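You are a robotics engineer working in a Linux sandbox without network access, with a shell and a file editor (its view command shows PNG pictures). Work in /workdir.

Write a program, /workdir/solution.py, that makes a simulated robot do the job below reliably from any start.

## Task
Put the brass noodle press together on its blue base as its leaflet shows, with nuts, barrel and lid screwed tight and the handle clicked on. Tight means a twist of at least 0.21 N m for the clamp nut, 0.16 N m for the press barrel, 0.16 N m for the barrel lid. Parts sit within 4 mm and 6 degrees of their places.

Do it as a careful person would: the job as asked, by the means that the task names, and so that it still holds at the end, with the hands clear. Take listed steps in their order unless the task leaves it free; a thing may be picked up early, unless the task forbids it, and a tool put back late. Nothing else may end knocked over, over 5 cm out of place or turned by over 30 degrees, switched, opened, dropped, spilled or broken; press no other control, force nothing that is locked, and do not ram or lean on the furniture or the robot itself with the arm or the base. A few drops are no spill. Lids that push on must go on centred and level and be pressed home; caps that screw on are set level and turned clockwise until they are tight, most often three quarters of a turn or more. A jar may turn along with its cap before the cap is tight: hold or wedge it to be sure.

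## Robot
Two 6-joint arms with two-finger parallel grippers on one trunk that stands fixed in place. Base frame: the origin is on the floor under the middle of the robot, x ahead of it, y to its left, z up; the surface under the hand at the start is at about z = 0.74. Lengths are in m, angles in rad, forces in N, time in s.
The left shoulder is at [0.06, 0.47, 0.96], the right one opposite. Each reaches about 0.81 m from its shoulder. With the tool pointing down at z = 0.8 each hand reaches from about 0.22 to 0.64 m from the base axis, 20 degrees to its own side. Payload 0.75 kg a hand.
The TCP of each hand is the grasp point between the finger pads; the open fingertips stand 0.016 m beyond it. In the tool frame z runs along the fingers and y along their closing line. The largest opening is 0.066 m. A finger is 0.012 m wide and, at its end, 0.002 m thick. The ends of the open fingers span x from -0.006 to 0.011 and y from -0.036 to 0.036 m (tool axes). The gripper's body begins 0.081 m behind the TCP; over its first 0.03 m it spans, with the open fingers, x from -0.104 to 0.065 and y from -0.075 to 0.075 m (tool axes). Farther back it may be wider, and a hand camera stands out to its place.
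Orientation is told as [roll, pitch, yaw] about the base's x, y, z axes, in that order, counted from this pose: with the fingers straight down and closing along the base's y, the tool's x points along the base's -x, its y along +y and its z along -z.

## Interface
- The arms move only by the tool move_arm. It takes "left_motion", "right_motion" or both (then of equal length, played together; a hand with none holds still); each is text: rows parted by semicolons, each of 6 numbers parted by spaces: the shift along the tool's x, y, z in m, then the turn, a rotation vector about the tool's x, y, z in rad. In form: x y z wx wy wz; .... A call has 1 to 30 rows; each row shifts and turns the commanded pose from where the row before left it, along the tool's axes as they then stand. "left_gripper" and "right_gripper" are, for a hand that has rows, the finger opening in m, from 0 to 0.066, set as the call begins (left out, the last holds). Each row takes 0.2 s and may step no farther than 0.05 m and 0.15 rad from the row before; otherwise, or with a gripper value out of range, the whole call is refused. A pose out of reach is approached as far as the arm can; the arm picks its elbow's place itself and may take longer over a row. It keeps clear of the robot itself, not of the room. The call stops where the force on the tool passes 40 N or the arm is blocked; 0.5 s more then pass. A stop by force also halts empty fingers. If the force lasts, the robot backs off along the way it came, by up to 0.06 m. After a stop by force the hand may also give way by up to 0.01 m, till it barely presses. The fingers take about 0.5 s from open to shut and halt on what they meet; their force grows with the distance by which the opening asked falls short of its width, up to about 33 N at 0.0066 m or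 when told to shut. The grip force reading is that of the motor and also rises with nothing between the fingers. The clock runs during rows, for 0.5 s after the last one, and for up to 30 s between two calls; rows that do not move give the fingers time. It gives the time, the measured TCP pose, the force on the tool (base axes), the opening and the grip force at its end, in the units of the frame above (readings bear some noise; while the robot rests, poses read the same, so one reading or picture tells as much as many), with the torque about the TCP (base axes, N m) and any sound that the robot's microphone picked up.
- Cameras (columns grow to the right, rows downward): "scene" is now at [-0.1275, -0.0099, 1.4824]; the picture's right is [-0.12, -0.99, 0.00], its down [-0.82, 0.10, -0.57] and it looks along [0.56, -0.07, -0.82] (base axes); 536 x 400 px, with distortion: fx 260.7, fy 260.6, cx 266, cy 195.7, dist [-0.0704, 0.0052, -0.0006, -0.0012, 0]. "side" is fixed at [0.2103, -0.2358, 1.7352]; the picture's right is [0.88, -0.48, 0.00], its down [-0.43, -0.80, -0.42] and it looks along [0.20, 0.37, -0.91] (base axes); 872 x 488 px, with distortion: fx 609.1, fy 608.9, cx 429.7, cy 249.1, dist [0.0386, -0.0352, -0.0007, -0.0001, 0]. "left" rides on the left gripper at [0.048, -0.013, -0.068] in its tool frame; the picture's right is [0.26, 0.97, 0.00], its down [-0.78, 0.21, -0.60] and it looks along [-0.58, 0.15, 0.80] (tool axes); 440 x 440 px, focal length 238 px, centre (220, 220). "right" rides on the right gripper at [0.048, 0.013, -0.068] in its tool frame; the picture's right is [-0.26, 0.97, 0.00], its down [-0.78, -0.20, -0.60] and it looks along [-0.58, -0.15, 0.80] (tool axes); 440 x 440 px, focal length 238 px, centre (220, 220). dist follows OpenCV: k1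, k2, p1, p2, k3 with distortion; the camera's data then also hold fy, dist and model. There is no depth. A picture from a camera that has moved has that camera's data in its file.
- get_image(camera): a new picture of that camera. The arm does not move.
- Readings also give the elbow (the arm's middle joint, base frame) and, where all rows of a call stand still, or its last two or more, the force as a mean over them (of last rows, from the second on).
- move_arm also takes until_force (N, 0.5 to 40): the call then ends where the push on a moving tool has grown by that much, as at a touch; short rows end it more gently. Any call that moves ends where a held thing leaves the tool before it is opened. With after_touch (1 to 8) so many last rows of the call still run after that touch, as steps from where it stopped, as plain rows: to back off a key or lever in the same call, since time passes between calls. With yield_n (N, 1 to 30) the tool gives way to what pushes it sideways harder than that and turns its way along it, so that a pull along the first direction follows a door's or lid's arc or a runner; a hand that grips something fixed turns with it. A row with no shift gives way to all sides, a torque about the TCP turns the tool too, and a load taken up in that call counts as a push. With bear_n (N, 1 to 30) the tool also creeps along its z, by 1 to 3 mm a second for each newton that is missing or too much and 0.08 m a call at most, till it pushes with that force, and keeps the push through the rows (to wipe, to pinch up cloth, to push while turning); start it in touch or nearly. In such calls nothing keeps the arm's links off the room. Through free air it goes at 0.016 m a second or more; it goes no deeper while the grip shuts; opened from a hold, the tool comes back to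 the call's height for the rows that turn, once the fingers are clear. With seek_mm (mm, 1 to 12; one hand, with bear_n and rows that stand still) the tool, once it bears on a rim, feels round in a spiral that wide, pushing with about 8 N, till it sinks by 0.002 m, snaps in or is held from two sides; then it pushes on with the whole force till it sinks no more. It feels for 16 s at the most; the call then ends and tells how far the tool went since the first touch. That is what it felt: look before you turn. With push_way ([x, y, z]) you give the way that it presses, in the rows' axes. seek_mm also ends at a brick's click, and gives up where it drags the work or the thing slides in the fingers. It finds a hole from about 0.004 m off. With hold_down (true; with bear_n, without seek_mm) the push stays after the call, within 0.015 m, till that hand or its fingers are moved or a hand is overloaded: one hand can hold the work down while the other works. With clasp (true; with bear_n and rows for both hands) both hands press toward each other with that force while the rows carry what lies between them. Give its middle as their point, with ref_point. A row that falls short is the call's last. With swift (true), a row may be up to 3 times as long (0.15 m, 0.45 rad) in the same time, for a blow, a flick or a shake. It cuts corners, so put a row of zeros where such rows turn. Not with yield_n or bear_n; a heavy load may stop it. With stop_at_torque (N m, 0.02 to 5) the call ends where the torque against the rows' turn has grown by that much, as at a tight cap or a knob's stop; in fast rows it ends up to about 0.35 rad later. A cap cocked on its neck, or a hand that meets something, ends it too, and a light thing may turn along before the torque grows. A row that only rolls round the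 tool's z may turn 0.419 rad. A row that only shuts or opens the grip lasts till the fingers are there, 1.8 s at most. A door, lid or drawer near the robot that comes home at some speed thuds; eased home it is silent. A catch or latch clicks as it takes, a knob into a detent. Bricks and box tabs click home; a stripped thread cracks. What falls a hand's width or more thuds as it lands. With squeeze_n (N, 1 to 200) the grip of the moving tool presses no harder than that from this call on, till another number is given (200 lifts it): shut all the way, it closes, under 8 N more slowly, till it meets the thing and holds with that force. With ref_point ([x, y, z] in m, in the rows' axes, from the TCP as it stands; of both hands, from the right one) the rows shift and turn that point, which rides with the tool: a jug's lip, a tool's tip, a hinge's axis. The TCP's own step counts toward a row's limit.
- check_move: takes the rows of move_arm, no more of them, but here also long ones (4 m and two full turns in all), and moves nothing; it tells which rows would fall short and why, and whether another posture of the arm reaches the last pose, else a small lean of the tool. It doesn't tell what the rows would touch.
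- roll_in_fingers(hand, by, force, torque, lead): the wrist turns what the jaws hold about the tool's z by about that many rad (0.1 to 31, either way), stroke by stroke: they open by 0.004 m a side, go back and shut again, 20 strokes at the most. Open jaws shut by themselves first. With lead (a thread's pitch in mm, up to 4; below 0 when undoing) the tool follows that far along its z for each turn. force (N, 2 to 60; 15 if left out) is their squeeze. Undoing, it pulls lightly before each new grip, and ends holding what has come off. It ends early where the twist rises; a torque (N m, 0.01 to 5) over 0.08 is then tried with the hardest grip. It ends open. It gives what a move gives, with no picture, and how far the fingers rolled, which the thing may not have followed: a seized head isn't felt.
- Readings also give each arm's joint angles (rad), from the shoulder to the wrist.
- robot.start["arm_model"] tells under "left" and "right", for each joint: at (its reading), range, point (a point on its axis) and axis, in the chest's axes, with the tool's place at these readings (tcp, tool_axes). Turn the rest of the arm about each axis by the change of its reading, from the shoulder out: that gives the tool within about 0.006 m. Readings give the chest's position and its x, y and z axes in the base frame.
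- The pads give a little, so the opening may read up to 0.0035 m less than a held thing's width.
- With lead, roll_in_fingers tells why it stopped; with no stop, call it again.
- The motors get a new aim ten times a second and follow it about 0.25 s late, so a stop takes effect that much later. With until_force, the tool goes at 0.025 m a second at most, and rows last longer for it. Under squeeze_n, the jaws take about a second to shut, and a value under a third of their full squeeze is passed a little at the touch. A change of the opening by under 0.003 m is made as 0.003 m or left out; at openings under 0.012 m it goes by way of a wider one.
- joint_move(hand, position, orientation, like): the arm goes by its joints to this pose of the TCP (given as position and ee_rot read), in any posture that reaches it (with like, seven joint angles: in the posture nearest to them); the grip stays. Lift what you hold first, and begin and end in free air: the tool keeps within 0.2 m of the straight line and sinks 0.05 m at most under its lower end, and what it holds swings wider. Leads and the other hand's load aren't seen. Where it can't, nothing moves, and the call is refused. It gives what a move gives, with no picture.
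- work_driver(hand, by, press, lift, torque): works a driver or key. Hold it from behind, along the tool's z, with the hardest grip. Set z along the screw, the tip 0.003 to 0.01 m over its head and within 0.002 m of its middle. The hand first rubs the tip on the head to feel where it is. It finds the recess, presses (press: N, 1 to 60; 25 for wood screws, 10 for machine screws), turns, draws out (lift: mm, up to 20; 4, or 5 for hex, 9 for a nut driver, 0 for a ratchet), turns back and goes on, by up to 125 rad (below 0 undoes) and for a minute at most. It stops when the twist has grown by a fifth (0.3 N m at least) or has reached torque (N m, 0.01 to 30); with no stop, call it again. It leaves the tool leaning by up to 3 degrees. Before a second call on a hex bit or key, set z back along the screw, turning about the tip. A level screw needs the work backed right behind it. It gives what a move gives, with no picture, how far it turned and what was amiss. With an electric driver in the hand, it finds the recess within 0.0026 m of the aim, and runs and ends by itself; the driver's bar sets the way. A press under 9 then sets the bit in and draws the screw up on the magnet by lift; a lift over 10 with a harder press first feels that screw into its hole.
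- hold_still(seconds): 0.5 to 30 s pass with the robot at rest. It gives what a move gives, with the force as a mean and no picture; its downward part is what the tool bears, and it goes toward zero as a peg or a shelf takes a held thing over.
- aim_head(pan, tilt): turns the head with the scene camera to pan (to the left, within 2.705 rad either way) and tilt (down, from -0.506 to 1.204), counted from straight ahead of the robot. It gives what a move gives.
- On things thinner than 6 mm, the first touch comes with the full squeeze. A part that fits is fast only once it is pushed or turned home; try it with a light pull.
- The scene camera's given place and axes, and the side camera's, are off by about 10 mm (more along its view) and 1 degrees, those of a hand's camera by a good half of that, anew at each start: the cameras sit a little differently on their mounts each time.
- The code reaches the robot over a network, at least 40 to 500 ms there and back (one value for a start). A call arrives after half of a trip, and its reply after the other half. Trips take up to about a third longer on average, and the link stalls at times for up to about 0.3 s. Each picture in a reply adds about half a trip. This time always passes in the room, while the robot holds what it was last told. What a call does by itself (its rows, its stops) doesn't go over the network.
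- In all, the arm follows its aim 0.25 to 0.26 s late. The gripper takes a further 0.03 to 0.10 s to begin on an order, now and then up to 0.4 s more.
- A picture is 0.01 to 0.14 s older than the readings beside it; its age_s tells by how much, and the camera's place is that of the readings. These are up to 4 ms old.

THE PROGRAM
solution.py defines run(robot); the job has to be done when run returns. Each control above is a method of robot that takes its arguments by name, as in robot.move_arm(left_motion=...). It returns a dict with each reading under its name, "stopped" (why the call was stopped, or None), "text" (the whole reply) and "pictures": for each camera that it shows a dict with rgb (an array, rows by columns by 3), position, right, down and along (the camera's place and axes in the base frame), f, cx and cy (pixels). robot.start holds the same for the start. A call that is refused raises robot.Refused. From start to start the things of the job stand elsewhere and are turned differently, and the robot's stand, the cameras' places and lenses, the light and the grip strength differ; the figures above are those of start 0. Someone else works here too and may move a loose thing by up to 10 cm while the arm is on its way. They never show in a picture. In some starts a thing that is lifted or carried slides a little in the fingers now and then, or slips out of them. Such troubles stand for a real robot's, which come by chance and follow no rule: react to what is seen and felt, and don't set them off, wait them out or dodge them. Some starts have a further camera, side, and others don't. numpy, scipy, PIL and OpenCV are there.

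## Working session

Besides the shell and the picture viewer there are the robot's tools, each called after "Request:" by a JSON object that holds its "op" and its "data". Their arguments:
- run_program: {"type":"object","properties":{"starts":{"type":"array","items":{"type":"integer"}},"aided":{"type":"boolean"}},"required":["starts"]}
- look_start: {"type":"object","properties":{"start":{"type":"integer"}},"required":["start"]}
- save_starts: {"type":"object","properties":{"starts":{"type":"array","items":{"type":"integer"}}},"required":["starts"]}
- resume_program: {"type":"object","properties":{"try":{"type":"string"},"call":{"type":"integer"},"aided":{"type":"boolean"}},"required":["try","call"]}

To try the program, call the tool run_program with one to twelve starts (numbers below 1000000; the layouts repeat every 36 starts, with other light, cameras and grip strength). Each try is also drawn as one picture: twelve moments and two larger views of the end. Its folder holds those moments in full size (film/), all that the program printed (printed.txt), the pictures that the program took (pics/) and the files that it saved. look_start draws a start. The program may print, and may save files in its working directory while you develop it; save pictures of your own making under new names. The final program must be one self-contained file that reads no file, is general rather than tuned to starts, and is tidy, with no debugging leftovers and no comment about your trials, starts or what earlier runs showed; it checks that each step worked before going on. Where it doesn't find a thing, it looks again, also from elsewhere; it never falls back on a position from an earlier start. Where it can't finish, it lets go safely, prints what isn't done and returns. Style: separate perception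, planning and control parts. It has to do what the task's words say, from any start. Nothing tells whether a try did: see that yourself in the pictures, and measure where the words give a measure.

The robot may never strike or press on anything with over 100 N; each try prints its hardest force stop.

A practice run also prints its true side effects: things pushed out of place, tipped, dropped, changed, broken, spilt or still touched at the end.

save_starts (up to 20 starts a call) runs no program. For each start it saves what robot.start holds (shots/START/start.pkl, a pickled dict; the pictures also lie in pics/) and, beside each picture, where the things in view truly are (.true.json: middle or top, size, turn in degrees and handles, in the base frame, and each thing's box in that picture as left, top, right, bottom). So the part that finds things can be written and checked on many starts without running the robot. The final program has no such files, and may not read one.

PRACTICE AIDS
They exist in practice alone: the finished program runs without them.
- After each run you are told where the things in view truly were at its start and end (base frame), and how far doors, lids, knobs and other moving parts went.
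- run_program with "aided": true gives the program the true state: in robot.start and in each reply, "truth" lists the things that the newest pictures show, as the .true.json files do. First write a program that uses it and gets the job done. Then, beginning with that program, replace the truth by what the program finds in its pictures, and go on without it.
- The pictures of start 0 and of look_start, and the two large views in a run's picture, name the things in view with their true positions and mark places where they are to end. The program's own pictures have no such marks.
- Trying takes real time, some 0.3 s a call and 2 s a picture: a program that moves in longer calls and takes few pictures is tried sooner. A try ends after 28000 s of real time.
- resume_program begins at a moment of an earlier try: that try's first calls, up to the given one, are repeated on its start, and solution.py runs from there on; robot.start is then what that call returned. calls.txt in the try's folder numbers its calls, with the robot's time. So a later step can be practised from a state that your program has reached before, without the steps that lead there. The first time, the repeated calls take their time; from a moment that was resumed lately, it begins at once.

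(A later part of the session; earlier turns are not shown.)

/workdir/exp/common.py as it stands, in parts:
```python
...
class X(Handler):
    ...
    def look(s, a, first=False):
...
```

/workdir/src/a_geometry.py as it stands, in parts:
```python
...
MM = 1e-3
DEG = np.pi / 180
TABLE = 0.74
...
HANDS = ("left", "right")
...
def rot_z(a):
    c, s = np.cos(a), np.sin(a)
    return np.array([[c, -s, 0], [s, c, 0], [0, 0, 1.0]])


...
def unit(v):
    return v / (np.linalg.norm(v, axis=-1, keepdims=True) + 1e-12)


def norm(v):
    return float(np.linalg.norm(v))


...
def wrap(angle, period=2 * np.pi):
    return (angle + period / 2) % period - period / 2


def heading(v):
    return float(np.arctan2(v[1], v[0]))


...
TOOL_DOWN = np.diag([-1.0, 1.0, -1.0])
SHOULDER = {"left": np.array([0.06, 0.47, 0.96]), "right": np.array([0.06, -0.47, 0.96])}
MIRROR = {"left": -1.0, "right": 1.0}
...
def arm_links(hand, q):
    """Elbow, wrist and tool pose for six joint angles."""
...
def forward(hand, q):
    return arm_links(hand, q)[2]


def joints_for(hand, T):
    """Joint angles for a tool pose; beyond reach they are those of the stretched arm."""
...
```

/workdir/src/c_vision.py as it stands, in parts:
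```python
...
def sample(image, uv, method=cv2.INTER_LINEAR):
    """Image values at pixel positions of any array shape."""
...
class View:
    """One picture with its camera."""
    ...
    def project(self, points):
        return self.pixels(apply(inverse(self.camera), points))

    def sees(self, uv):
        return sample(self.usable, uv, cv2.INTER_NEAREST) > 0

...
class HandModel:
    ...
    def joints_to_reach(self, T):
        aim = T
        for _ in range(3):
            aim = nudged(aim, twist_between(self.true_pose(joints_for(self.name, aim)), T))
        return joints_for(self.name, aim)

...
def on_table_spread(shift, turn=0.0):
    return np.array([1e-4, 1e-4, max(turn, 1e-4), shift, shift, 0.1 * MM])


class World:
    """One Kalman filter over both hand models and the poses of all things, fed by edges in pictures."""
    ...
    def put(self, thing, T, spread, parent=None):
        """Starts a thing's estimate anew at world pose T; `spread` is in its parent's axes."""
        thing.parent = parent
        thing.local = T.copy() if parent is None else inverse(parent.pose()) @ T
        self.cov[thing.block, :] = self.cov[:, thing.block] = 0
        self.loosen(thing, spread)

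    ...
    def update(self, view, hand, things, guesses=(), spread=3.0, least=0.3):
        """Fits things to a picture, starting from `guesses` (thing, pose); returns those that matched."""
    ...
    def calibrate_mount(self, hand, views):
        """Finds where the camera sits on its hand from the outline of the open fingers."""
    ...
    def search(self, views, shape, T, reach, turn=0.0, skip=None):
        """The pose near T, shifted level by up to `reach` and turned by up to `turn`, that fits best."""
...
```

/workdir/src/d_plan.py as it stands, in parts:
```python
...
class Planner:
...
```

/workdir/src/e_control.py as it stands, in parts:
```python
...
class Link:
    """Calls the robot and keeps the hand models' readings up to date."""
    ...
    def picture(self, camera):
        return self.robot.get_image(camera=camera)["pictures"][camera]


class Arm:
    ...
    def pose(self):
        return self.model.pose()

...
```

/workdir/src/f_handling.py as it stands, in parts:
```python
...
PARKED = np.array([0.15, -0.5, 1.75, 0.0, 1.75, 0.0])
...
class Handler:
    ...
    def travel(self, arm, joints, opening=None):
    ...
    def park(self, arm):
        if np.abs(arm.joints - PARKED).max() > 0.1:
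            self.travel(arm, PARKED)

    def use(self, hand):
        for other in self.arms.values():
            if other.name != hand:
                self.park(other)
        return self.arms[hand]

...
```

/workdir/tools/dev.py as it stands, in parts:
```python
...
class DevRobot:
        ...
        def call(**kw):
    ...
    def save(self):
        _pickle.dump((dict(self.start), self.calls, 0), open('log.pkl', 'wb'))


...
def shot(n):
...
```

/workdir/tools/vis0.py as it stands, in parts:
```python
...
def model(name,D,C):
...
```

```bash
cd /workdir && cat src/d_plan.py src/e_control.py src/f_handling.py
```

```text
# ======================================================================================
# Planning: grasps, strokes and paths that are in reach and clear of things
# ======================================================================================

PINCH = np.array([0.0035, 0.0, 0.0125])
WRIST_REACH = 0.603
SPIN_STEP = 10 * DEG
TILTS = np.arange(-40, 53, 7.5) * DEG - 5 * DEG


class Grasp:
    """A tool pose in a thing's own frame; `tilt` leans the fingers about their closing line."""

    def __init__(self, width, opening, height, tilt, yaw=0.0, aside=0.0, floor=0.0, cost=0.0):
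        R = rot_z(yaw) @ rot_y(-tilt) @ TOOL_DOWN
        tip_depth = -((finger_points(0, 1) - PINCH) @ R[2]).min()
        point = rot_z(yaw) @ (0, aside * MM, max(height * MM, floor * MM + tip_depth + 1.8 * MM))
        self.tool = pose(R, point - R @ PINCH)
        self.width, self.opening, self.cost = width * MM, opening * MM, cost


def grasps_for(kind, lying=False):
    if lying:
        width, opening, heights = {"barrel": (44.4, 62, (48, 60, 72)), "plunger": (10.8, 30, (50, 70))}[kind]
        return [Grasp(width, opening, h, t, cost=(h - heights[0]) / 40)
                for h in heights for t in np.r_[-135:-40:9, 45:140:9] * DEG]
    if kind == "dish":
        return [Grasp(2, 22, 14, t, aside=50.7 * s) for t in TILTS for s in (-1, 1)]
    if kind == "bridge":
        return ([Grasp(58, 66, 5, t) for t in TILTS]
                + [Grasp(50.6, 64, 13, t, yaw * DEG, floor=8.5, cost=1.5) for t in TILTS[3:-2] for yaw in (-50, -25, 25, 50)])
    if kind == "handle":
        return [Grasp(28, 46, 17, t, yaw * DEG, cost=abs(yaw) / 50) for t in TILTS for yaw in (0, -25, 25)]
    width, opening, height = {"nut": (29.5, 44, 8), "die": (40.8, 55, 12), "barrel": (44.4, 62, 76),
                              "plunger": (10.8, 34, 106), "lid": (55.6, 66, 10)}[kind]
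    return [Grasp(width, opening, height, t) for t in TILTS]


def spun(T, angle):
    """A pose turned about its own z."""
    return T @ pose(rot_z(angle))


def alike_poses(shape, T):
    """The poses in which a thing looks as it does at T."""
    if T[2, 2] < 0.7:
        level = np.arctan2(-T[2, 1], -T[2, 0])
        return [spun(T, level), spun(T, level + np.pi)]
    return [spun(T, -a) for a in np.arange(0, 2 * np.pi - 1e-6, shape.period or SPIN_STEP)]


class Stance:
    """A tool pose with its joints and how awkward it is (infinite if it cannot be taken)."""

    def __init__(self, tool, joints, cost):
        self.tool, self.joints, self.cost = tool, joints, cost


class Planner:
    def __init__(self, world):
        self.world = world

    def obstacles(self, skip=()):
        return [(t.shape, inverse(t.pose())) for t in self.world.known() if t not in skip]

    @staticmethod
    def gap(points, room, obstacles):
        least = (points[:, 2] - TABLE - room).min()
        for shape, back in obstacles:
            local = apply(back, points)
            near = (np.hypot(local[:, 0], local[:, 1]) < shape.radius + 0.05) & (local[:, 2] < shape.height + 0.05)
            if near.any():
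                least = min(least, (shape.distance(local[near]) - room[near]).min())
        return least

    def clearance(self, hand, joints, body, obstacles):
        """The least gap between things and the forearm with a `body` of points in tool axes."""
        elbow, wrist, _ = arm_links(hand.name, joints)
        points = np.vstack([apply(hand.true_pose(joints), body[0]), np.linspace(wrist, elbow, 8)])
        return self.gap(points, np.r_[body[1], np.full(8, 0.035)], obstacles)

    @staticmethod
    def strain(hand, joints):
        """How near a posture is to the ends of the arm's reach and of its joints."""
        slack = WRIST_REACH - norm(arm_links(hand.name, joints)[1] - SHOULDER[hand.name])
        if slack < 0.005 or not within_limits(joints, 0.07):
            return np.inf
        return (max(0, 0.03 - slack) / 0.018) ** 2 + (max(0, 0.65 - joints[4]) / 0.25) ** 2 + 0.1 * joints[3] ** 2

    def stance(self, hand, tool, body, obstacles, rise):
        """Rates a tool pose that is approached from `rise` above."""
        wrist = tool[:3, 3] - HAND_LENGTH * tool[:3, 2]
        if norm(wrist - SHOULDER[hand.name]) > WRIST_REACH + 0.02:
            return Stance(tool, None, np.inf)
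        low, high = hand.joints_to_reach(tool), hand.joints_to_reach(raised(tool, rise))
        cost = max(self.strain(hand, low), self.strain(hand, high))
        if cost < np.inf and np.abs(high - low).max() < 0.6 + 6 * rise:
            gap = min(self.clearance(hand, q, body, obstacles) for q in (low, high))
            if gap > 0:
                tilt = angle_between(tool[:3, 2], -UP)
                return Stance(tool, low, cost + (tilt / (32 * DEG)) ** 2 + 0.5 * max(0, 1 - gap / 0.004) ** 2
                              + 0.02 * low[5] ** 2)
        return Stance(tool, None, np.inf)

    def stances(self, hand, poses, grasp, obstacles, rise):
        body = gripper_points(grasp.opening)
        return [self.stance(hand, T @ grasp.tool, body, obstacles, rise) for T in poses]

    @staticmethod
    def strokes(stances):
        """For each of a ring of stances, how far the hand can turn on clockwise from it."""
        lengths = []
        for first in range(len(stances)):
            ring = stances[first:] + stances[:first]
            steps = 0
            for a, b in zip(ring, ring[1:]):
                if max(a.cost, b.cost) == np.inf or np.abs(a.joints - b.joints).max() > 0.6:
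                    break
                steps += 1
            lengths.append(steps * SPIN_STEP)
        return np.array(lengths)

    def best_stance(self, hand, poses, grasp, obstacles, rise, turning=False):
        """The best way to hold a thing at one of its alike poses; returns it, its cost and its stroke."""
        stances = self.stances(hand, poses, grasp, obstacles, rise)
        costs, strokes = np.array([s.cost for s in stances]), np.zeros(len(stances))
        if turning:
            strokes = self.strokes(stances)
            costs = costs * 0.5 + (150 * DEG / (strokes + 25 * DEG)) ** 2
        best = int(costs.argmin())
        return stances[best], costs[best], strokes[best]

    def transfer(self, thing, start, goal, rise, hands=HANDS, turning=False):
        """The cheapest way for one hand to take a thing at `start` and hold it at `goal`."""
        others = self.obstacles([thing])
        with_thing = others + [(thing.shape, inverse(start))]
        best = (np.inf, None, None, None)
        for hand in (self.world.hands[h] for h in hands):
            for grasp in grasps_for(thing.kind, min(start[2, 2], goal[2, 2]) < 0.7):
                take, cost, _ = self.best_stance(hand, alike_poses(thing.shape, start), grasp, with_thing, 0.035)
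                if cost + grasp.cost < best[0]:
                    _, more, _ = self.best_stance(hand, alike_poses(thing.shape, goal), grasp, others, rise, turning)
                    if cost + more + grasp.cost < best[0]:
                        best = (cost + more + grasp.cost, hand.name, grasp, take)
        return best

    def screwing(self, thing, hands=HANDS):
        """The hand, grasp, first stance and stroke that suit best for turning a thing where it sits."""
        best = (np.inf, None, None, None, 0.0)
        for hand in (self.world.hands[h] for h in hands):
            for grasp in grasps_for(thing.kind):
                stance, cost, stroke = self.best_stance(hand, alike_poses(thing.shape, thing.pose()), grasp,
                                                        self.obstacles(), 0.015, True)
                if cost < best[0]:
                    best = (cost, hand.name, grasp, stance, stroke)
        return best

    @staticmethod
    def joint_path(waypoints):
        path = []
        for a, b in zip(waypoints, waypoints[1:]):
            count = int(np.abs((b - a) * (4.5, 4, 3, 1.1, 1.4, 1)).max() / 0.14) + 1
            path += list(np.linspace(a, b, count + 1)[1:]) + [b]
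        return path[:-1]

    def route(self, hand, goal, body, obstacles, room=0.02):
        """Joint angles from the present posture to `goal`, as low as keeps clear of things."""
        ends = [hand.joints, goal]
        tools = [forward(hand.name, q) for q in ends]
        gaps = [self.clearance(hand, q, body, obstacles) for q in ends]
        best = (-np.inf, None)
        for height, inward in [(None, 0)] + [(h, i) for i in (0, 0.1, 0.2) for h in np.arange(0.8, 1.17, 0.04)]:
            vias = []
            for q, T in zip(ends, tools):
                if height is not None and (height > T[2, 3] or inward):
                    vias.append(self._lifted(hand, q, max(0, height - T[2, 3]), 0))
            if inward:
                vias[1:1] = [self._lifted(hand, q, 0, inward) for q in vias]
            path = self.joint_path([ends[0]] + vias + [goal])
            spare = np.inf
            for q in path:
                tip = forward(hand.name, q)[:3, 3]
                needed = min([room] + [g - 0.001 + 0.15 * norm(tip - T[:3, 3]) for g, T in zip(gaps, tools)])
                spare = min(spare, self.clearance(hand, q, body, obstacles) - max(needed, min(0, *gaps)))
                if spare < best[0]:
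                    break
            if spare >= 0:
                return path
            best = max(best, (spare, path), key=lambda b: b[0])
        if best[0] < -0.5 * room:
            raise Trouble("no clear way for the %s hand" % hand.name)
        return best[1]

    @staticmethod
    def _lifted(hand, joints, up, inward):
        T = forward(hand.name, joints)
        toward = unit((SHOULDER[hand.name] - T[:3, 3]) * (1, 1, 0))
        q = joints_for(hand.name, shifted(T, UP * up + toward * inward))
        if q[2] < 0.55:
            q[1] -= (0.55 - q[2]) / 2
            q[2] = 0.55
        if np.abs(q - joints)[3:].max() > 1.0:
            q[3:] = joints[3:]
        return np.clip(q, JOINT_LOW + 0.05, JOINT_HIGH - 0.05)


# ======================================================================================
# Control: the robot's calls, and arms that make up for sag and friction
# ======================================================================================

JOINT_FRICTION = np.array([0.0043, 0.0085, 0.008, 0.002, 0.0025, 0.005])
JOINT_STIFFNESS = np.array([43.0, 265.0, 227.0, 10.4, 37.0, 10.4])
SAG_PER_LEVER = 0.045


def rows_text(rows):
    return "; ".join(" ".join("%.5f" % v for v in row) for row in rows)


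class Link:
    """Calls the robot and keeps the hand models' readings up to date."""

    def __init__(self, robot, world):
        self.robot, self.world, self.reply = robot, world, robot.start

    def call(self, name, **arguments):
        try:
            self.reply = getattr(self.robot, name)(**arguments)
        except self.robot.Refused as refusal:
            raise Trouble("%s was refused: %s" % (name, refusal))
        for hand, model in self.world.hands.items():
            model.joints = joints_for(hand, read_pose(self.reply, hand))
            model.opening = self.reply[hand + "_width"]
        return self.reply

    def picture(self, camera):
        return self.robot.get_image(camera=camera)["pictures"][camera]


class Arm:
    """Moves one hand to true poses. `command` follows the robot's own aim, as joint angles."""

    def __init__(self, name, link):
        self.name, self.link, self.model = name, link, link.world.hands[name]
        self.bias = np.zeros(6)
        self.squeeze = None
        self.forget_command()

    @property
    def joints(self):
        return self.model.joints

    @property
    def opening(self):
        return self.model.opening

    def pose(self):
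        return self.model.pose()

    def _rest(self, q):
        """The command under which the arm would hang at q with no friction at work."""
        aim = q + self.bias
        aim[1:3] -= SAG_PER_LEVER * np.array(gravity_levers(q))
        return aim

    def forget_command(self):
        self.bias = np.zeros(6)
        self.command = self._rest(self.joints)

    def send(self, commands, grip=None, **options):
        """Plays joint commands as rows; returns False if the robot ended them early."""
        if grip is not None:
            options[self.name + "_gripper"] = float(np.clip(grip, 0, OPEN))
        rows, aims = [], []
        at = forward(self.name, self.command)
        for q in commands:
            goal = forward(self.name, q)
            twist = twist_between(at, goal)
            count = int(max(norm(twist[:3]) / 0.145, norm(twist[3:]) / 0.048)) + 1
            for _ in range(count):
                rows.append(np.r_[twist[3:] @ at[:3, :3], twist[:3] @ at[:3, :3]] / count)
                at = nudged(at, twist / count)
                aims.append(at)
        for first in range(0, len(rows), 30):
            reply = self.link.call("move_arm", **{self.name + "_motion": rows_text(rows[first:first + 30])}, **options)
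            self.command = joints_for(self.name, aims[:first + 30][-1])
            if reply["stopped"] or "out of reach" in reply["text"]:
                self.forget_command()
                return False
        return True

    def follow(self, path, free=True, **options):
        """Takes the joints along a path, leading each by its friction; learns the sag if the way is free."""
        before = last = self.joints
        lead, commands = np.zeros(6), []
        for q in path:
            lead = np.clip(0.5 * lead + (q - last) / 0.0012, -1, 1)
            commands.append(self._rest(q) + lead * JOINT_FRICTION)
            last = q
        if not self.send(commands, **options):
            return False
        if free:
            slack = self.command - self._rest(self.joints)
            moved = (np.abs(self.joints - before) > 0.002) & (np.abs(lead) > 0.99)
            self.bias += slack - np.where(moved, lead * JOINT_FRICTION, np.clip(slack, -JOINT_FRICTION, JOINT_FRICTION))
        return True

    def move(self, T, step=0.03, **options):
        path = straight_path(self.name, self.joints, self.model.joints_to_reach(T), step)
        return self.follow(path, **options)

    def settle(self, T, within=0.5 * MM, point=(0, 0, TIP), tries=5):
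        """Corrects until a point of the tool is at its place; returns the miss."""
        for attempt in range(tries + 1):
            now = self.pose()
            miss = (apply(now, point) - apply(T, point)) * (1, 1, 0.5)
            miss = max(norm(miss), 0.07 * norm(twist_between(now, T)[:3]))
            if miss < within or attempt == tries:
                return miss
            self.follow([self.model.joints_to_reach(T)])

    def load_offset(self, force):
        """How far the command must lead the joints for the tool to push with this force."""
        here = forward(self.name, self.joints)[:3, 3]
        levers = np.array([forward(self.name, self.joints + d)[:3, 3] - here for d in np.eye(6) * 1e-4]) / 1e-4
        return levers @ force / JOINT_STIFFNESS

    def relax(self):
        """Stops pushing on whatever the tool touches."""
        self.send([self._rest(self.joints)])

    def push(self, tools, force, **options):
        """Follows tool poses in touch with something, pushing down with about `force`."""
        offset = self.load_offset(-UP * force)
        return self.follow([self.model.joints_to_reach(T) + offset for T in tools], free=False, **options)

    def grip(self, opening, squeeze=None, rows=1):
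        options = {} if squeeze in (None, self.squeeze) else {"squeeze_n": squeeze}
        self.squeeze = squeeze or self.squeeze
        self.send([self.command] * rows, grip=opening, **options)
        return self.opening

    def look(self):
        return self.link.world.view_from(self.model, self.link.picture(self.name))


# ======================================================================================
# Control: taking, carrying, seating and turning things
# ======================================================================================

PARKED = np.array([0.15, -0.5, 1.75, 0.0, 1.75, 0.0])
IN_HAND_SPREAD = np.r_[1.5 * DEG, 2.5 * DEG, 1.5 * DEG, 1.2 * MM, 0.5 * MM, 1.2 * MM]
ON_PRESS_SPREAD = np.r_[[0.4 * DEG] * 3, [0.5 * MM] * 3]


class Handler:
    def __init__(self, world, link, planner):
        self.world, self.link, self.planner = world, link, planner
        self.arms = {h: Arm(h, link) for h in HANDS}

    def held_by(self, arm):
        return next((t for t in self.world.known() if t.parent is arm.model), None)

    def travel(self, arm, joints, opening=None):
        held = self.held_by(arm)
        points, room = gripper_points(max(arm.opening, opening or 0))
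        if held:
            cargo = apply(held.local, held.shape.fixed_edges[::2, :3])
            points, room = np.vstack([points, cargo]), np.r_[room, np.zeros(len(cargo))]
        path = self.planner.route(arm.model, joints, (points, room), self.planner.obstacles([held]))
        if not arm.follow(path, grip=opening):
            raise Trouble("the %s hand was stopped on its way" % arm.name)

    def park(self, arm):
        if np.abs(arm.joints - PARKED).max() > 0.1:
            self.travel(arm, PARKED)

    def use(self, hand):
        for other in self.arms.values():
            if other.name != hand:
                self.park(other)
        return self.arms[hand]

    def look(self, arm):
        view = arm.look()
        return view, self.world.update(view, arm.model, self.world.known())

    def pick(self, arm, thing, grasp, tool):
        relative = inverse(thing.pose()) @ tool
        self.travel(arm, arm.model.joints_to_reach(raised(tool, 0.035)), grasp.opening)
        self.look(arm)
        if norm((thing.pose() @ relative - tool)[:3, 3]) > 0.01:
            return self.pick(arm, thing, grasp, thing.pose() @ relative)
        tool = thing.pose() @ relative
        arm.move(raised(tool, 0.006), step=0.008)
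        arm.settle(tool, 0.8 * MM, PINCH)
        self.clasp(arm, thing, grasp)
        arm.move(raised(arm.pose(), 0.03), step=0.01)
        self.look(arm)

    def clasp(self, arm, thing, grasp):
        local = inverse(arm.pose()) @ thing.pose()
        width = arm.grip(0, rows=3)
        if not grasp.width - 0.0055 < width < grasp.width + 0.003:
            raise Trouble("the %s is not between the fingers" % thing.name)
        local[1, 3] -= apply(local @ grasp.tool, PINCH)[1] if thing.kind != "dish" else 0
        self.world.put(thing, arm.pose() @ local, IN_HAND_SPREAD, arm.model)

    def release(self, arm, thing, opening, T, spread, parent=None):
        arm.relax()
        arm.grip(opening, rows=3)
        self.world.put(thing, T, spread, parent)
```

```bash
cd /workdir && cat tools/dev.py tools/build.sh exp/common.py exp/e6.py; head -30 starts.txt; ls shots | wc -l; ls runs
```

```text
# ---- development harness (not part of the final program) ----
import pickle as _pickle, glob as _glob, time as _time, os as _os


def load_log(folder):
    """The recorded calls of a try, with pictures."""
    start, calls, first = _pickle.load(open(folder + '/log.pkl', 'rb'))
    for name, kw, reply in calls:
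        for cam, pic in (reply.get('pictures') or {}).items():
            if 'png' in pic: pic['rgb'] = cv2.imdecode(pic.pop('png'), 1)
    return start, calls


class DevRobot:
    def __init__(self, robot, replay=None, upto=0):
        self.robot = robot; self.calls = []; self.queue = []
        self.Refused = robot.Refused if robot else RuntimeError
        if replay:
            self.start, calls = load_log(replay); self.queue = calls[:upto] if upto else calls
        else: self.start = robot.start
        self.truth = {}; self.note(self.start); self.warned = False

    def note(self, reply):
        things = reply.get('truth') or []
        for t in things:
            if t['name'] != 'clamp nut': self.truth[t['name']] = t
        nuts = [t for t in things if t['name'] == 'clamp nut']
        if nuts: self.truth['nuts'] = nuts

    def __getattr__(self, name):
        def call(**kw):
            if self.queue:
                n, k, reply = self.queue.pop(0)
                if n != name: raise SystemExit(f'replay mismatch at call {len(self.calls)+1}: {n} was {name}')
            elif self.robot is None: raise SystemExit('end of log')
            else: reply = dict(getattr(self.robot, name)(**kw))
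            keep = dict(reply)
            if reply.get('pictures'):
                keep['pictures'] = {c: {**{k: v for k, v in p.items() if k != 'rgb'}, 'png': cv2.imencode('.png', np.asarray(p['rgb']))[1]} for c, p in reply['pictures'].items()}
            self.calls.append((name, kw, keep)); self.note(reply)
            for l in reply['text'].split('\n'):
                k = l.split(':')[0]
                if k not in reply or k == 'stopped' or 'sound' in k or 'heard' in k:
                    if 'mean force' not in k and l != 'taken': print(f'   [{len(self.calls)}] {l[:260]}')
                elif isinstance(reply[k], str) and k != 'text' and l != 'taken': print(f'   [{len(self.calls)}] {l[:260]}')
            return reply
        return call

    def save(self):
        _pickle.dump((dict(self.start), self.calls, 0), open('log.pkl', 'wb'))


def overlay(world, view, things=None, z=1):
    im = cv2.resize(view.rgb[..., ::-1], None, fx=z, fy=z, interpolation=cv2.INTER_CUBIC)
    im = (255 * (im / 255.) ** .8).astype(np.uint8)
    for t in things or world.known():
        e = world.visible_edges(view, t.shape, t.pose(), t)
        if not len(e): continue
        loc = moved_edges(inverse(view.camera), e); uv, n, _ = view.trace(loc[:, :3], loc[:, 3:6])
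        k = view.sees(uv) & (loc[:, 2] > .02)
        if not k.any(): continue
        _, w = view.match(uv[k], n[k], 1.)
        for u, ww in zip(uv[k], w):
            cv2.circle(im, tuple(np.round(((u + .5) * z - .5) * 8).astype(int)), 5, (0, 255, 0) if ww > .3 else (0, 0, 255), -1, cv2.LINE_AA, 3)
    return im


np.set_printoptions(precision=4, suppress=True, linewidth=200)
TRUE_NAMES = {'base': 'press base', 'dish': 'enamel dish', 'bridge': 'press bridge', 'die': 'pierced die', 'barrel': 'press barrel', 'plunger': 'plunger', 'lid': 'barrel lid', 'handle': 'cross handle'}


def true_poses(things):
    """name -> pose, from a truth list."""
    out = {}; back = {v: k for k, v in TRUE_NAMES.items()}; back.update({'pot stand': 'stand', 'press leaflet': 'leaflet', 'flame spreader': 'small 1', 'filler cap': 'small 2', 'wick knob': 'small 3'})
    for t in things:
        n = back.get(t['name'])
        if t['name'] == 'clamp nut': n = 'nut 2' if 'nut 1' in out else 'nut 1'
        if n is None: continue
        R = rot_z(t['yaw'] * DEG) @ rot_y(t['tilt'] * DEG)
        out[n] = pose(R, np.array(t['centre']) - R[:, 2] * t['size'][2] / 2)
        if t['tilt'] < 3 and t['foot_top_z'][0] < .7415: out[n][2, 3] = TABLE
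    return out


def shot(n):
    import json
    start = _pickle.load(open('/workdir/shots/%d/start.pkl' % n, 'rb')); things = []
    for f in _glob.glob('/workdir/shots/%d/pics/*.true.json' % n):
        d = json.load(open(f))
        for t in (d if isinstance(d, list) else d['things']):
            if not any(u['name'] == t['name'] and norm(np.array(u['centre']) - t['centre']) < .005 for u in things): things.append(t)
    return start, true_poses(things)
#!/bin/bash
# usage: build.sh [experiment file]  -> solution.py with dev harness ; build.sh final -> clean
cd /workdir
if [ "$1" = final ]; then cat src/*.py > solution.py; else cat src/*.py tools/dev.py $@ > solution.py; fi
python3 -c "import ast;ast.parse(open('solution.py').read())"
def down(yaw): return rot_z(yaw) @ TOOL_DOWN
SEAT={'dish':(15,19.5),'bridge':(84.7,109),'nut':(93.7,109),'die':(93.7,101.4),'barrel':(94,110),'plunger':(110,189),'lid':(174,236),'handle':(215,236)}
class X(Handler):
    def __init__(s, robot):
        s.r = robot; P = true_poses(robot.start['truth'])
        s.W = W = World(robot.start, list(P)); Handler.__init__(s, W, Link(robot, W), Planner(W)); s.n = 0
        for k, T in P.items(): W.put(W[k], T, on_table_spread(.001, .01))
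        for h in HANDS: print('mount', W.calibrate_mount(W.hands[h], [View(robot.start['pictures'][h])]))
    def look(s, a, first=False):
        W = s.W; v = a.look(); c0 = v.camera.copy(); held = s.held_by(a); l0 = held.local.copy() if held else None
        for k, T in true_poses(s.r.calls[-1][2].get('truth') or []).items():
            if k[:3] != 'nut' and k in W.things and W[k].parent is None and norm(T[:3, 3] - W[k].place) > .008: print('MOVED', k); W.put(W[k], T, on_table_spread(.001, .01))
        if first:
            b = W['base']; sc, T = W.search([v], b.shape, b.pose(), .04, .15, b)
            keep = b.local.copy(); cov = W.cov[b.block, b.block].copy(); W.loosen(b, on_table_spread(.02, .1))
            g = W.update(v, a.model, [b], [(b, T)], 6)
            H = np.zeros_like(W.cov); H[b.block, b.block] = np.linalg.inv(cov); pull = np.zeros(len(H)); pull[b.block] = H[b.block, b.block] @ twist_between(b.local, keep)
            W._accept(*W._solve(H, pull, np.zeros(len(H))))
        g = W.update(v, a.model, [t for t in W.known() if t.kind not in ('stand', 'leaflet', 'small')]); d = twist_between(c0, v.camera); s.n += 1
        e = twist_between(l0, held.local) if held else None
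        print('look', s.n, a.name[0], (d[:3] / DEG).round(1), (d[3:] / MM).round(1), ' '.join('%s %.2f' % (t.name[:3], t.match) for t in g), *(['held', (e[:3] / DEG).round(1), (e[3:] / MM).round(1)] if held else []))
        if s.r.robot and not s.r.queue: cv2.imwrite('ov%02d.png' % s.n, overlay(W, v))
        return v, g
    def state(s, a, tag=''):
        r = s.link.reply; h = a.name; t = s.held_by(a); B = inverse(s.W['base'].pose())
        T = B @ (t.pose() if t else a.pose())
        print('  st', len(s.r.calls), tag, 't', r['time_s'], (T[:3, 3] / MM).round(1), 'lean', (T[:2, 2] / DEG).round(1), 'w', a.opening, 'F', r[h + '_contact_force'], 'M', r[h + '_torque'], 'lag', ((a.command - a._rest(a.joints)) * 1e3).round(0))
    def truth(s, *names):
        s.link.picture('scene'); B = s.r.truth['press base']; Bi = inverse(pose(rot_z(B['yaw'] * DEG), B['centre'][:2] + [TABLE]))
        for n in names:
            t = s.r.truth.get(TRUE_NAMES.get(n, n))
            for u in (t if isinstance(t, list) else [t]): print('  true', n, (apply(Bi, u['centre']) / MM).round(1), u['yaw'], u['tilt'], u['foot_top_z'])
    def calib(s, h):
        a = s.use(h); b = s.W['base'].place; hd = heading(b - SHOULDER[h]); far = norm((b - SHOULDER[h])[:2])
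        for i, (back, z, spin) in enumerate(((.04, .98, 0), (.0, .94, 1.0), (.0, .95, -1.0))):
            R = down(hd + spin); p = b + R[:, 0] * .02 - unit((b - SHOULDER[h]) * (1, 1, 0)) * max(back, far - .53); p[2] = z
            s.travel(a, a.model.joints_to_reach(pose(R, p))); s.look(a, i == 0)
    def bring(s, name, x=0, hands=HANDS):
        """takes a part and holds it just over its entry"""
        W = s.W; t = W[name]; z, e = SEAT[t.kind]; local = pose(p=(x, 0, z * MM)); rise = (e - z) * MM; turning = t.kind in ('nut', 'barrel', 'lid')
        c, h, g, st = s.planner.transfer(t, t.pose(), W['base'].pose() @ local, rise + .008, hands, turning); a = s.use(h)
        print('==', name, h, 'cost %.1f tilt %d' % (c, angle_between(st.tool[:3, 2], -UP) / DEG), 'call', len(s.r.calls))
        s.pick(a, t, g, st.tool); s.state(a, 'picked'); print('   lean in hand', (t.pose()[:2, 2] / DEG).round(1))
        goal = W['base'].pose() @ local
        st, c, stroke = s.planner.best_stance(a.model, alike_poses(t.shape, goal), g, s.planner.obstacles([t]), rise + .008, turning)
        local = inverse(W['base'].pose()) @ st.tool @ inverse(g.tool)
        if t.shape.period == 0:
            held = t.local @ g.tool; spin = heading((inverse(t.local)[:3, :3] @ (0, 1, 0))) - np.pi / 2
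            t.local = spun(t.local, spin)
        elif (t.local @ g.tool)[1, 1] < 0: t.local = spun(t.local, np.pi)
        tool = lambda up: raised(W['base'].pose() @ local, up) @ inverse(t.local)
        s.travel(a, a.model.joints_to_reach(tool(rise + .015))); s.look(a)
        a.move(tool(rise + .004), step=.005); a.settle(tool(rise + .003), .5 * MM, t.local[:3, 3]); s.look(a); a.settle(tool(rise + .003), .5 * MM, t.local[:3, 3]); s.state(a, 'hover')
        return a, t, g, tool, rise, local, stroke
    def lower(s, a, tool, a0, a1, force=0):
        a.push([tool(u) for u in np.linspace(a0, a1, int(abs(a1 - a0) / .002) + 2)], force); s.state(a, 'lowered to %.0f' % (a1 / MM))
    def leave(s, a, t, g, T=None):
        s.release(a, t, g.opening, t.pose() if T is None else T, np.r_[[2 * DEG] * 3, [1.5 * MM] * 3], s.W['base']); s.state(a, 'released')
        s.travel(a, s.planner._lifted(a.model, a.joints, .04, 0)); s.look(a); print('   seen at', (t.local[:3, 3] / MM).round(1), (t.local[:2, 2] / DEG).round(1))
    def screw(x, a, t, g, local, stroke, reps, squeeze=None):
        W = x.W; high = 0
        for rep in range(reps):
            if rep:
                x.travel(a, x.planner._lifted(a.model, a.joints, .02, 0)); W.loosen(t, np.r_[0, 0, 0, 0, 0, .002]); x.look(a)
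                c, h, g, st, stroke = x.planner.screwing(t, [a.name]); print('seen', t.local[:3, 3], 'tilt', angle_between(st.tool[:3, 2], -UP) / DEG, 'stroke', stroke / DEG)
                x.travel(a, a.model.joints_to_reach(raised(st.tool, .012)), g.opening); a.move(st.tool, step=.005); a.settle(st.tool, 1.0 * MM, PINCH, 2); x.clasp(a, t, g)
            axis = t.pose(); axis[:3, :3] = rot_z(heading(axis[:3, 0])); axis[:2, 3] = (W['base'].pose() @ local)[:2, 3]
            n = int(stroke / 1.1) + 1
            for k in range(n):
                axis[2, 3] = t.place[2]
                ok = a.push([spun(axis, -u) @ inverse(t.local) for u in np.linspace(k * stroke / n, (k + 1) * stroke / n, 11)[1:]], 3, stop_at_torque=.35)
                x.state(a, 'rep %d %.0f' % (rep, (k + 1) * stroke / n / DEG))
                if not ok: high += 1; break
            T = t.pose(); T[:3, :3] = rot_z(heading(T[:3, 0])); T[:2, 3] = axis[:2, 3]
            x.release(a, t, g.opening, T, np.r_[[1 * DEG] * 3, [1.5 * MM] * 3], W['base']); x.truth(t.name)
            if high > 1: break
        x.travel(a, x.planner._lifted(a.model, a.joints, .04, 0)); x.look(a); print(t.local[:3, 3])
    def stand(s, name):
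        W = s.W; t = W[name]; U = pose(p=np.r_[apply(t.pose(), (0, 0, .04))[:2], TABLE]); c, h, g, st = s.planner.transfer(t, t.pose(), U, .03); a = s.use(h)
        print('== stand', h, c, angle_between(st.tool[:3, 2], -UP) / DEG, g.tool[:3, 3]); s.pick(a, t, g, st.tool); s.state(a, 'picked')
        st, c, _ = s.planner.best_stance(a.model, alike_poses(t.shape, U), g, s.planner.obstacles([t]), .03)
        t.local = spun(t.local, heading((inverse(t.local)[:3, :3] @ (0, 1, 0))) - np.pi / 2); U = st.tool @ inverse(g.tool); tool = lambda up: raised(U, up) @ inverse(t.local)
        s.travel(a, a.model.joints_to_reach(tool(.02))); W.loosen(t, np.r_[0, 4 * DEG, 0, .003, 0, .003]); s.look(a); s.truth(name)
        a.move(tool(.005), step=.005); s.lower(a, tool, .005, 0, 3); s.release(a, t, g.opening, U, on_table_spread(.003)); s.travel(a, s.planner._lifted(a.model, a.joints, .06, 0)); s.look(a); s.truth(name)
    def simple(s, name, hands=HANDS):
        a, t, g, tool, rise, local, _ = s.bring(name, 0, hands)
        s.lower(a, tool, rise + .003, max(0, rise - .008))
        if rise > .008: s.lower(a, tool, rise - .008, 0)
        s.lower(a, tool, 0, 0, 4); s.leave(a, t, g, s.W['base'].pose() @ local); s.truth(name)
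def run(robot):
    r = DevRobot(robot, *REPLAY)
    try: main(r)
    finally: r.save()
REPLAY = ()
def main(r):
    x = X(r); W = x.W; x.calib('right'); x.calib('left')
    x.simple('dish'); x.simple('bridge'); x.simple('die')
    if W['barrel'].pose()[2, 2] < .7: x.stand('barrel')
    a, t, g, tool, rise, local, stroke = x.bring('barrel'); x.lower(a, tool, rise + .003, rise - .008); x.lower(a, tool, rise - .008, .004, 3); x.truth('barrel')
    x.screw(a, t, g, local, stroke, 14)
    x.simple('plunger')
    a, t, g, tool, rise, local, stroke = x.bring('lid'); x.lower(a, tool, rise + .003, rise - .02); x.lower(a, tool, rise - .02, .016); x.lower(a, tool, .016, .006, 3); x.truth('lid')
    x.screw(a, t, g, local, stroke, 14)
    a, t, g, tool, rise, local, stroke = x.bring('handle'); x.lower(a, tool, rise + .003, rise - .008); x.truth('handle', 'plunger')
    for f in (3, 6, 9, 12, 16, 20):
        z = (inverse(W['base'].pose() @ local) @ t.pose())[2, 3]; x.lower(a, tool, z, z - .002, f)
    x.truth('handle', 'plunger'); x.leave(a, t, g); x.truth('handle', 'plunger')
== 0 ['scene', 'right', 'left', 'side'] [-0.124, 0.97] [-0.0001, -0.0, 0.9599] [0.3463, 0.2353, 1.0888] [0.3422, -0.0828, 1.0196] 237.8 237.8 260.7
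    barrel lid [0.471, -0.214, 0.749] [0.056, 0.056, 0.019] 130.0 0 [0.74, 0.759]
    clamp nut [0.325, 0.189, 0.747] [0.03, 0.03, 0.015] -168.0 0 [0.74, 0.755]
    clamp nut [0.373, 0.12, 0.747] [0.03, 0.03, 0.015] -152.0 0 [0.74, 0.755]
    cross handle [0.421, -0.103, 0.754] [0.11, 0.028, 0.028] -141.0 0 [0.74, 0.768]
    enamel dish [0.544, 0.275, 0.755] [0.104, 0.104, 0.03] 25.0 0 [0.74, 0.77]
    filler cap [0.375, -0.4, 0.748] [0.03, 0.03, 0.016] 90.0 0 [0.74, 0.756]
    flame spreader [0.375, -0.315, 0.754] [0.058, 0.058, 0.028] -90.0 0 [0.74, 0.768]
    pierced die [0.548, -0.072, 0.748] [0.041, 0.041, 0.016] -66.0 0 [0.74, 0.756]
    plunger [0.614, 0.157, 0.803] [0.035, 0.035, 0.126] -152.0 0 [0.74, 0.866]
    pot stand [0.535, -0.38, 0.811] [0.194, 0.194, 0.143] -90.0 0 [0.74, 0.883]
    press barrel [0.627, -0.152, 0.767] [0.06, 0.06, 0.095] 6.0 96 [0.732, 0.801]
    press base [0.51, 0.075, 0.794] [0.2, 0.124, 0.109] -90.0 0 [0.74, 0.849]
    press bridge [0.399, 0.283, 0.748] [0.19, 0.058, 0.017] 94.0 0 [0.74, 0.757]
== 1 ['scene', 'right', 'left', 'side'] [0.307, 0.92] [0.0002, -0.0, 0.9599] [0.3034, 0.1833, 1.0767] [0.3453, -0.0661, 0.9944] 237.8 237.8 264.6
    barrel lid [0.575, 0.097, 0.749] [0.056, 0.056, 0.019] -165.0 0 [0.74, 0.759]
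    clamp nut [0.322, 0.159, 0.747] [0.03, 0.03, 0.015] -31.0 0 [0.74, 0.755]
    clamp nut [0.491, -0.088, 0.747] [0.03, 0.03, 0.015] -87.0 0 [0.74, 0.755]
    cross handle [0.269, -0.049, 0.754] [0.11, 0.028, 0.028] 34.0 0 [0.74, 0.768]
    enamel dish [0.481, 0.328, 0.755] [0.104, 0.104, 0.03] 4.0 0 [0.74, 0.77]
    filler cap [0.325, -0.4, 0.748] [0.03, 0.03, 0.016] 90.0 0 [0.74, 0.756]
    flame spreader [0.325, -0.315, 0.754] [0.058, 0.058, 0.028] -90.0 0 [0.74, 0.768]
    pierced die [0.393, -0.122, 0.748] [0.041, 0.041, 0.016] -48.0 0 [0.74, 0.756]
    plunger [0.447, -0.195, 0.803] [0.035, 0.035, 0.126] 178.0 0 [0.74, 0.866]
    pot stand [0.485, -0.38, 0.811] [0.194, 0.194, 0.143] -90.0 0 [0.74, 0.883]
    press barrel [0.559, -0.184, 0.767] [0.06, 0.06, 0.095] -82.0 96 [0.732, 0.801]
    press base [0.46, 0.075, 0.794] [0.2, 0.124, 0.109] -90.0 0 [0.74, 0.849]
    press bridge [0.337, 0.299, 0.748] [0.19, 0.058, 0.017] 109.0 0 [0.74, 0.757]
== 2 ['scene', 'right', 'left', 'side'] [-0.005, 0.874] [0.0003, -0.0001, 0.96] [0.3785, 0.1771, 0.9973] [0.3466, -0.6905, 0.9853] 237.8 237.8 305.1
    barrel lid [0.394, 0.006, 0.749] [0.056, 0.056, 0.019] -33.0 0 [0.74, 0.759]
36
002_start1
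004_start2
005_start2
006_start2
007_start2
007_start20
007_start6
008_start21
009_start22
010_start17
011_start21
012_start21
013_start21
014_start16
014_start20
014_start27
```

View /workdir/start0/pics/000_scene.png

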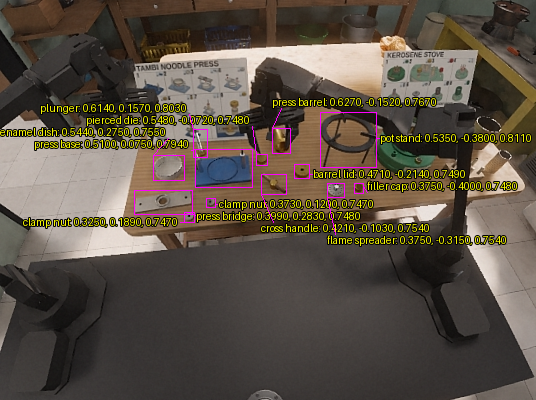

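View /workdir/start0/pics/000_side.png

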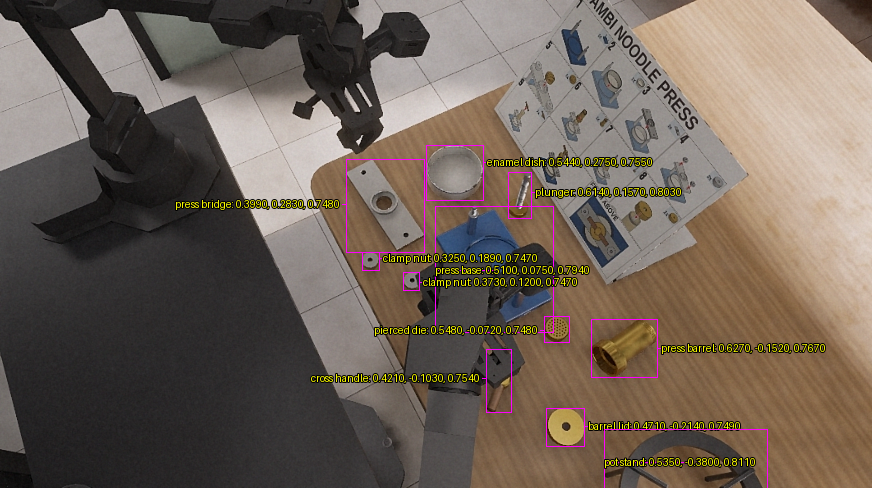

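```bash
cd /workdir && cat > v/s1.py <<'EOF'
import glob
exec(''.join(open(f).read() for f in sorted(glob.glob('src/*.py')))+open('tools/dev.py').read())
for h in HANDS: print(h, [np.round(x,3) for x in arm_links(h, PARKED)[:2]], forward(h,PARKED)[:3])
L=[];R=[];lf=[]
for n in range(36):
    s,P=shot(n); L.append(s['left_position']);R.append(s['right_position'])
    if 'leaflet' in P: lf.append(np.r_[P['leaflet'][:2,3],heading(P['leaflet'][:3,0])/DEG,P['base'][:2,3]])
print(np.min(L,0),np.max(L,0),np.min(R,0),np.max(R,0))
print(np.array(lf).round(2)[:12]); print(len(lf))
import json
names=set()
for f in glob.glob('shots/*/pics/*.true.json'):
    d=json.load(open(f))
    for t in (d if isinstance(d,list) else d['things']): names.add((t['name'],tuple(t['size'])))
print(names)
print(s['pictures']['scene'].keys(), s['pictures']['scene'].get('model'))
EOF
python3 v/s1.py
```

```text
left [array([-0.03 ,  0.484,  1.252]), array([0.251, 0.441, 1.347])] [[-0.9789  0.1494  0.1395  0.2793]
 [ 0.1479  0.9888 -0.0211  0.4369]
 [-0.1411  0.     -0.99    1.1486]]
right [array([-0.03 , -0.484,  1.252]), array([ 0.251, -0.441,  1.347])] [[-0.9789 -0.1494  0.1395  0.2793]
 [-0.1479  0.9888  0.0211 -0.4369]
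 [-0.1411  0.     -0.99    1.1486]]
[0.262  0.0002 0.994 ] [0.4168 0.3619 1.0904] [ 0.2722 -0.6905  0.9853] [ 0.4548 -0.0661  1.1223]
[[  0.76   0.05 -80.     0.53   0.12]
 [  0.75   0.04 -93.     0.55  -0.02]
 [  0.69   0.22 -91.     0.43   0.11]
 [  0.74   0.   -93.     0.47  -0.12]
 [  0.68   0.12 -92.     0.43   0.12]
 [  0.63   0.04 -93.     0.43  -0.03]
 [  0.67   0.07 -88.     0.33  -0.  ]
 [  0.71   0.09 -97.     0.43   0.03]
 [  0.71   0.16 -88.     0.41   0.12]
 [  0.67   0.01 -99.     0.35   0.03]
 [  0.68   0.15 -92.     0.39   0.12]
 [  0.69   0.17 -88.     0.43   0.12]]
14
{('press base', (0.2, 0.124, 0.109)), ('flame spreader', (0.058, 0.058, 0.028)), ('stove tank', (0.216, 0.216, 0.116)), ('clamp nut', (0.03, 0.03, 0.015)), ('enamel dish', (0.104, 0.104, 0.03)), ('pot stand', (0.194, 0.194, 0.143)), ('cross handle', (0.11, 0.028, 0.028)), ('wick knob', (0.027, 0.027, 0.018)), ('press bridge', (0.19, 0.058, 0.017)), ('pierced die', (0.041, 0.041, 0.016)), ('press leaflet', (0.42, 0.193, 0.265)), ('press barrel', (0.06, 0.06, 0.095)), ('plunger', (0.035, 0.035, 0.126)), ('barrel lid', (0.056, 0.056, 0.019)), ('filler cap', (0.03, 0.03, 0.016))}
dict_keys(['position', 'right', 'down', 'along', 'f', 'cx', 'cy', 'fy', 'dist', 'model', 'age_s', 'rgb']) radial
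```

```bash
cd /workdir && cat > exp/s1.py <<'EOF'
REPLAY = ()
def blue_patch(view):
    step = 3 * MM
    grid = np.stack(np.meshgrid(np.arange(0.15, 0.8, step), np.arange(-0.45, 0.45, step), [TABLE + 0.015]), -1)[:, :, 0]
    uv = view.project(grid)
    r, g, b = np.moveaxis(sample(view.rgb, uv).astype(float) + 8, -1, 0)
    blue = ((b > 1.3 * r) & (b > 1.05 * g) & view.sees(uv)).astype(np.uint8)
    blue = cv2.morphologyEx(cv2.morphologyEx(blue, cv2.MORPH_CLOSE, np.ones((5, 5))), cv2.MORPH_OPEN, np.ones((3, 3)))
    count, labels, stats, _ = cv2.connectedComponentsWithStats(blue)
    if count < 2: return None
    misfit = np.abs(np.log(stats[1:, cv2.CC_STAT_AREA] * step ** 2 / (0.2 * 0.123)))
    if misfit.min() > 0.6: return None
    centre, (a, b), angle = cv2.minAreaRect((grid[labels == 1 + misfit.argmin()][:, :2] / MM).astype(np.float32))
    return pose(rot_z((angle + (90 if a < b else 0)) * DEG), (centre[0] * MM, centre[1] * MM, TABLE))
def run(robot):
    r = DevRobot(robot, *REPLAY)
    try: main(r)
    finally: r.save()
def main(r):
    W = World(r.start, ['base']); link = Link(r, W); H = Handler(W, link, Planner(W)); b = W['base']
    for h in HANDS: W.calibrate_mount(W.hands[h], [View(r.start['pictures'][h])])
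    for a in H.arms.values(): H.park(a)
    link.call('aim_head', pan=0.0, tilt=0.85)
    T = blue_patch(View(link.picture('scene'))); W.put(b, T, on_table_spread(.015, .05)); out = []
    for h in HANDS:
        a = H.use(h); m = MIRROR[h]
        hd = heading(b.place - SHOULDER[h]); far = norm((b.place - SHOULDER[h])[:2])
        for i, (back, z, spin) in enumerate(((.04, .98, 0), (.0, .95, 1.0), (.0, .95, -1.0))):
            R = rot_z(hd + spin * m) @ TOOL_DOWN; p = b.place + R[:, 0] * .02 - unit((b.place - SHOULDER[h]) * (1, 1, 0)) * max(back, far - .5); p[2] = z
            H.travel(a, a.model.joints_to_reach(pose(R, p))); v = a.look()
            sc, T = W.search([v], b.shape, b.pose(), .05 if i == 0 else .015, .15 if i == 0 else .05, b)
            W.update(v, a.model, [b], [(b, T)], 6 if i == 0 else 4); out.append('%.2f/%.2f' % (sc, b.match))
        for x, y, yaw in ((.44, -.15, -50), (.46, -.33, 20), (.30, -.36, 30), (.27, -.2, 70), (.29, -.14, -20), (.30, -.08, -80)):
            H.travel(a, a.model.joints_to_reach(pose(rot_z(yaw * DEG * m) @ TOOL_DOWN, (x, y * m, .97)))); v = a.look()
            W.update(v, a.model, [b]); out.append('%.2f' % b.match)
    print(' '.join(out), link.reply['time_s'])
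EOF
python3 - <<'EOF'
import glob
exec(''.join(open(f).read() for f in sorted(glob.glob('/workdir/src/*.py')))+open('/workdir/tools/dev.py').read()+open('/workdir/exp/s1.py').read())
for n in range(36):
    s,P=shot(n); T=blue_patch(View(s['pictures']['scene']))
    print(n, None if T is None else (((T-P['base'])[:2,3]/MM).round().tolist(), round(wrap(heading(T[:3,0])-heading(P['base'][:3,0]),np.pi)/DEG)),end='; ')
for x, y, yaw in ((.44, -.15, -50), (.46, -.33, 20), (.30, -.36, 30), (.27, -.2, 70), (.29, -.14, -20), (.30, -.08, -80)):
    print(joints_for('right',pose(rot_z(yaw*DEG)@TOOL_DOWN,(x,y,.97))))
EOF
tools/build.sh exp/s1.py
```

```text
0 ([-11.0, -4.0], 0); 1 ([-3.0, 2.0], 0); 2 ([16.0, 4.0], -1); 3 ([9.0, -2.0], -3); 4 ([-8.0, 23.0], 0); 5 ([16.0, -0.0], 1); 6 ([8.0, -3.0], 0); 7 ([-1.0, 16.0], -1); 8 ([-8.0, 13.0], 1); 9 ([-16.0, 17.0], 0); 10 ([16.0, -1.0], 1); 11 ([-12.0, -28.0], 0); 12 ([5.0, 1.0], 0); 13 ([3.0, 5.0], 2); 14 ([-5.0, 22.0], 1); 15 ([8.0, -10.0], -1); 16 ([2.0, 4.0], -1); 17 ([17.0, -1.0], -1); 18 ([5.0, 22.0], 0); 19 ([-17.0, -1.0], 0); 20 ([-2.0, -16.0], 0); 21 ([-14.0, 19.0], 0); 22 ([-4.0, 11.0], -1); 23 ([3.0, 3.0], 0); 24 ([4.0, -4.0], 1); 25 ([-10.0, -11.0], 0); 26 ([4.0, 11.0], 0); 27 ([-13.0, -2.0], 0); 28 ([22.0, 16.0], 0); 29 ([-14.0, -11.0], 0); 30 ([2.0, -6.0], 1); 31 ([-10.0, -10.0], -1); 32 ([-3.0, -14.0], -1); 33 ([13.0, 4.0], 0); 34 ([7.0, -6.0], 0); 35 ([6.0, -5.0], -1); [0.6999 0.5052 1.1439 0.     1.4925 1.5726]
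[ 0.3367  0.2459  1.548   0.      1.3477 -0.0124]
[ 0.4298 -0.2643  2.1583  0.      1.2477 -0.0938]
[ 0.9098 -0.013   1.8911  0.      1.2635 -0.312 ]
[0.9621 0.1764 1.6464 0.     1.3188 1.3112]
[1.0191 0.3608 1.3758 0.     1.405  2.4154]
```

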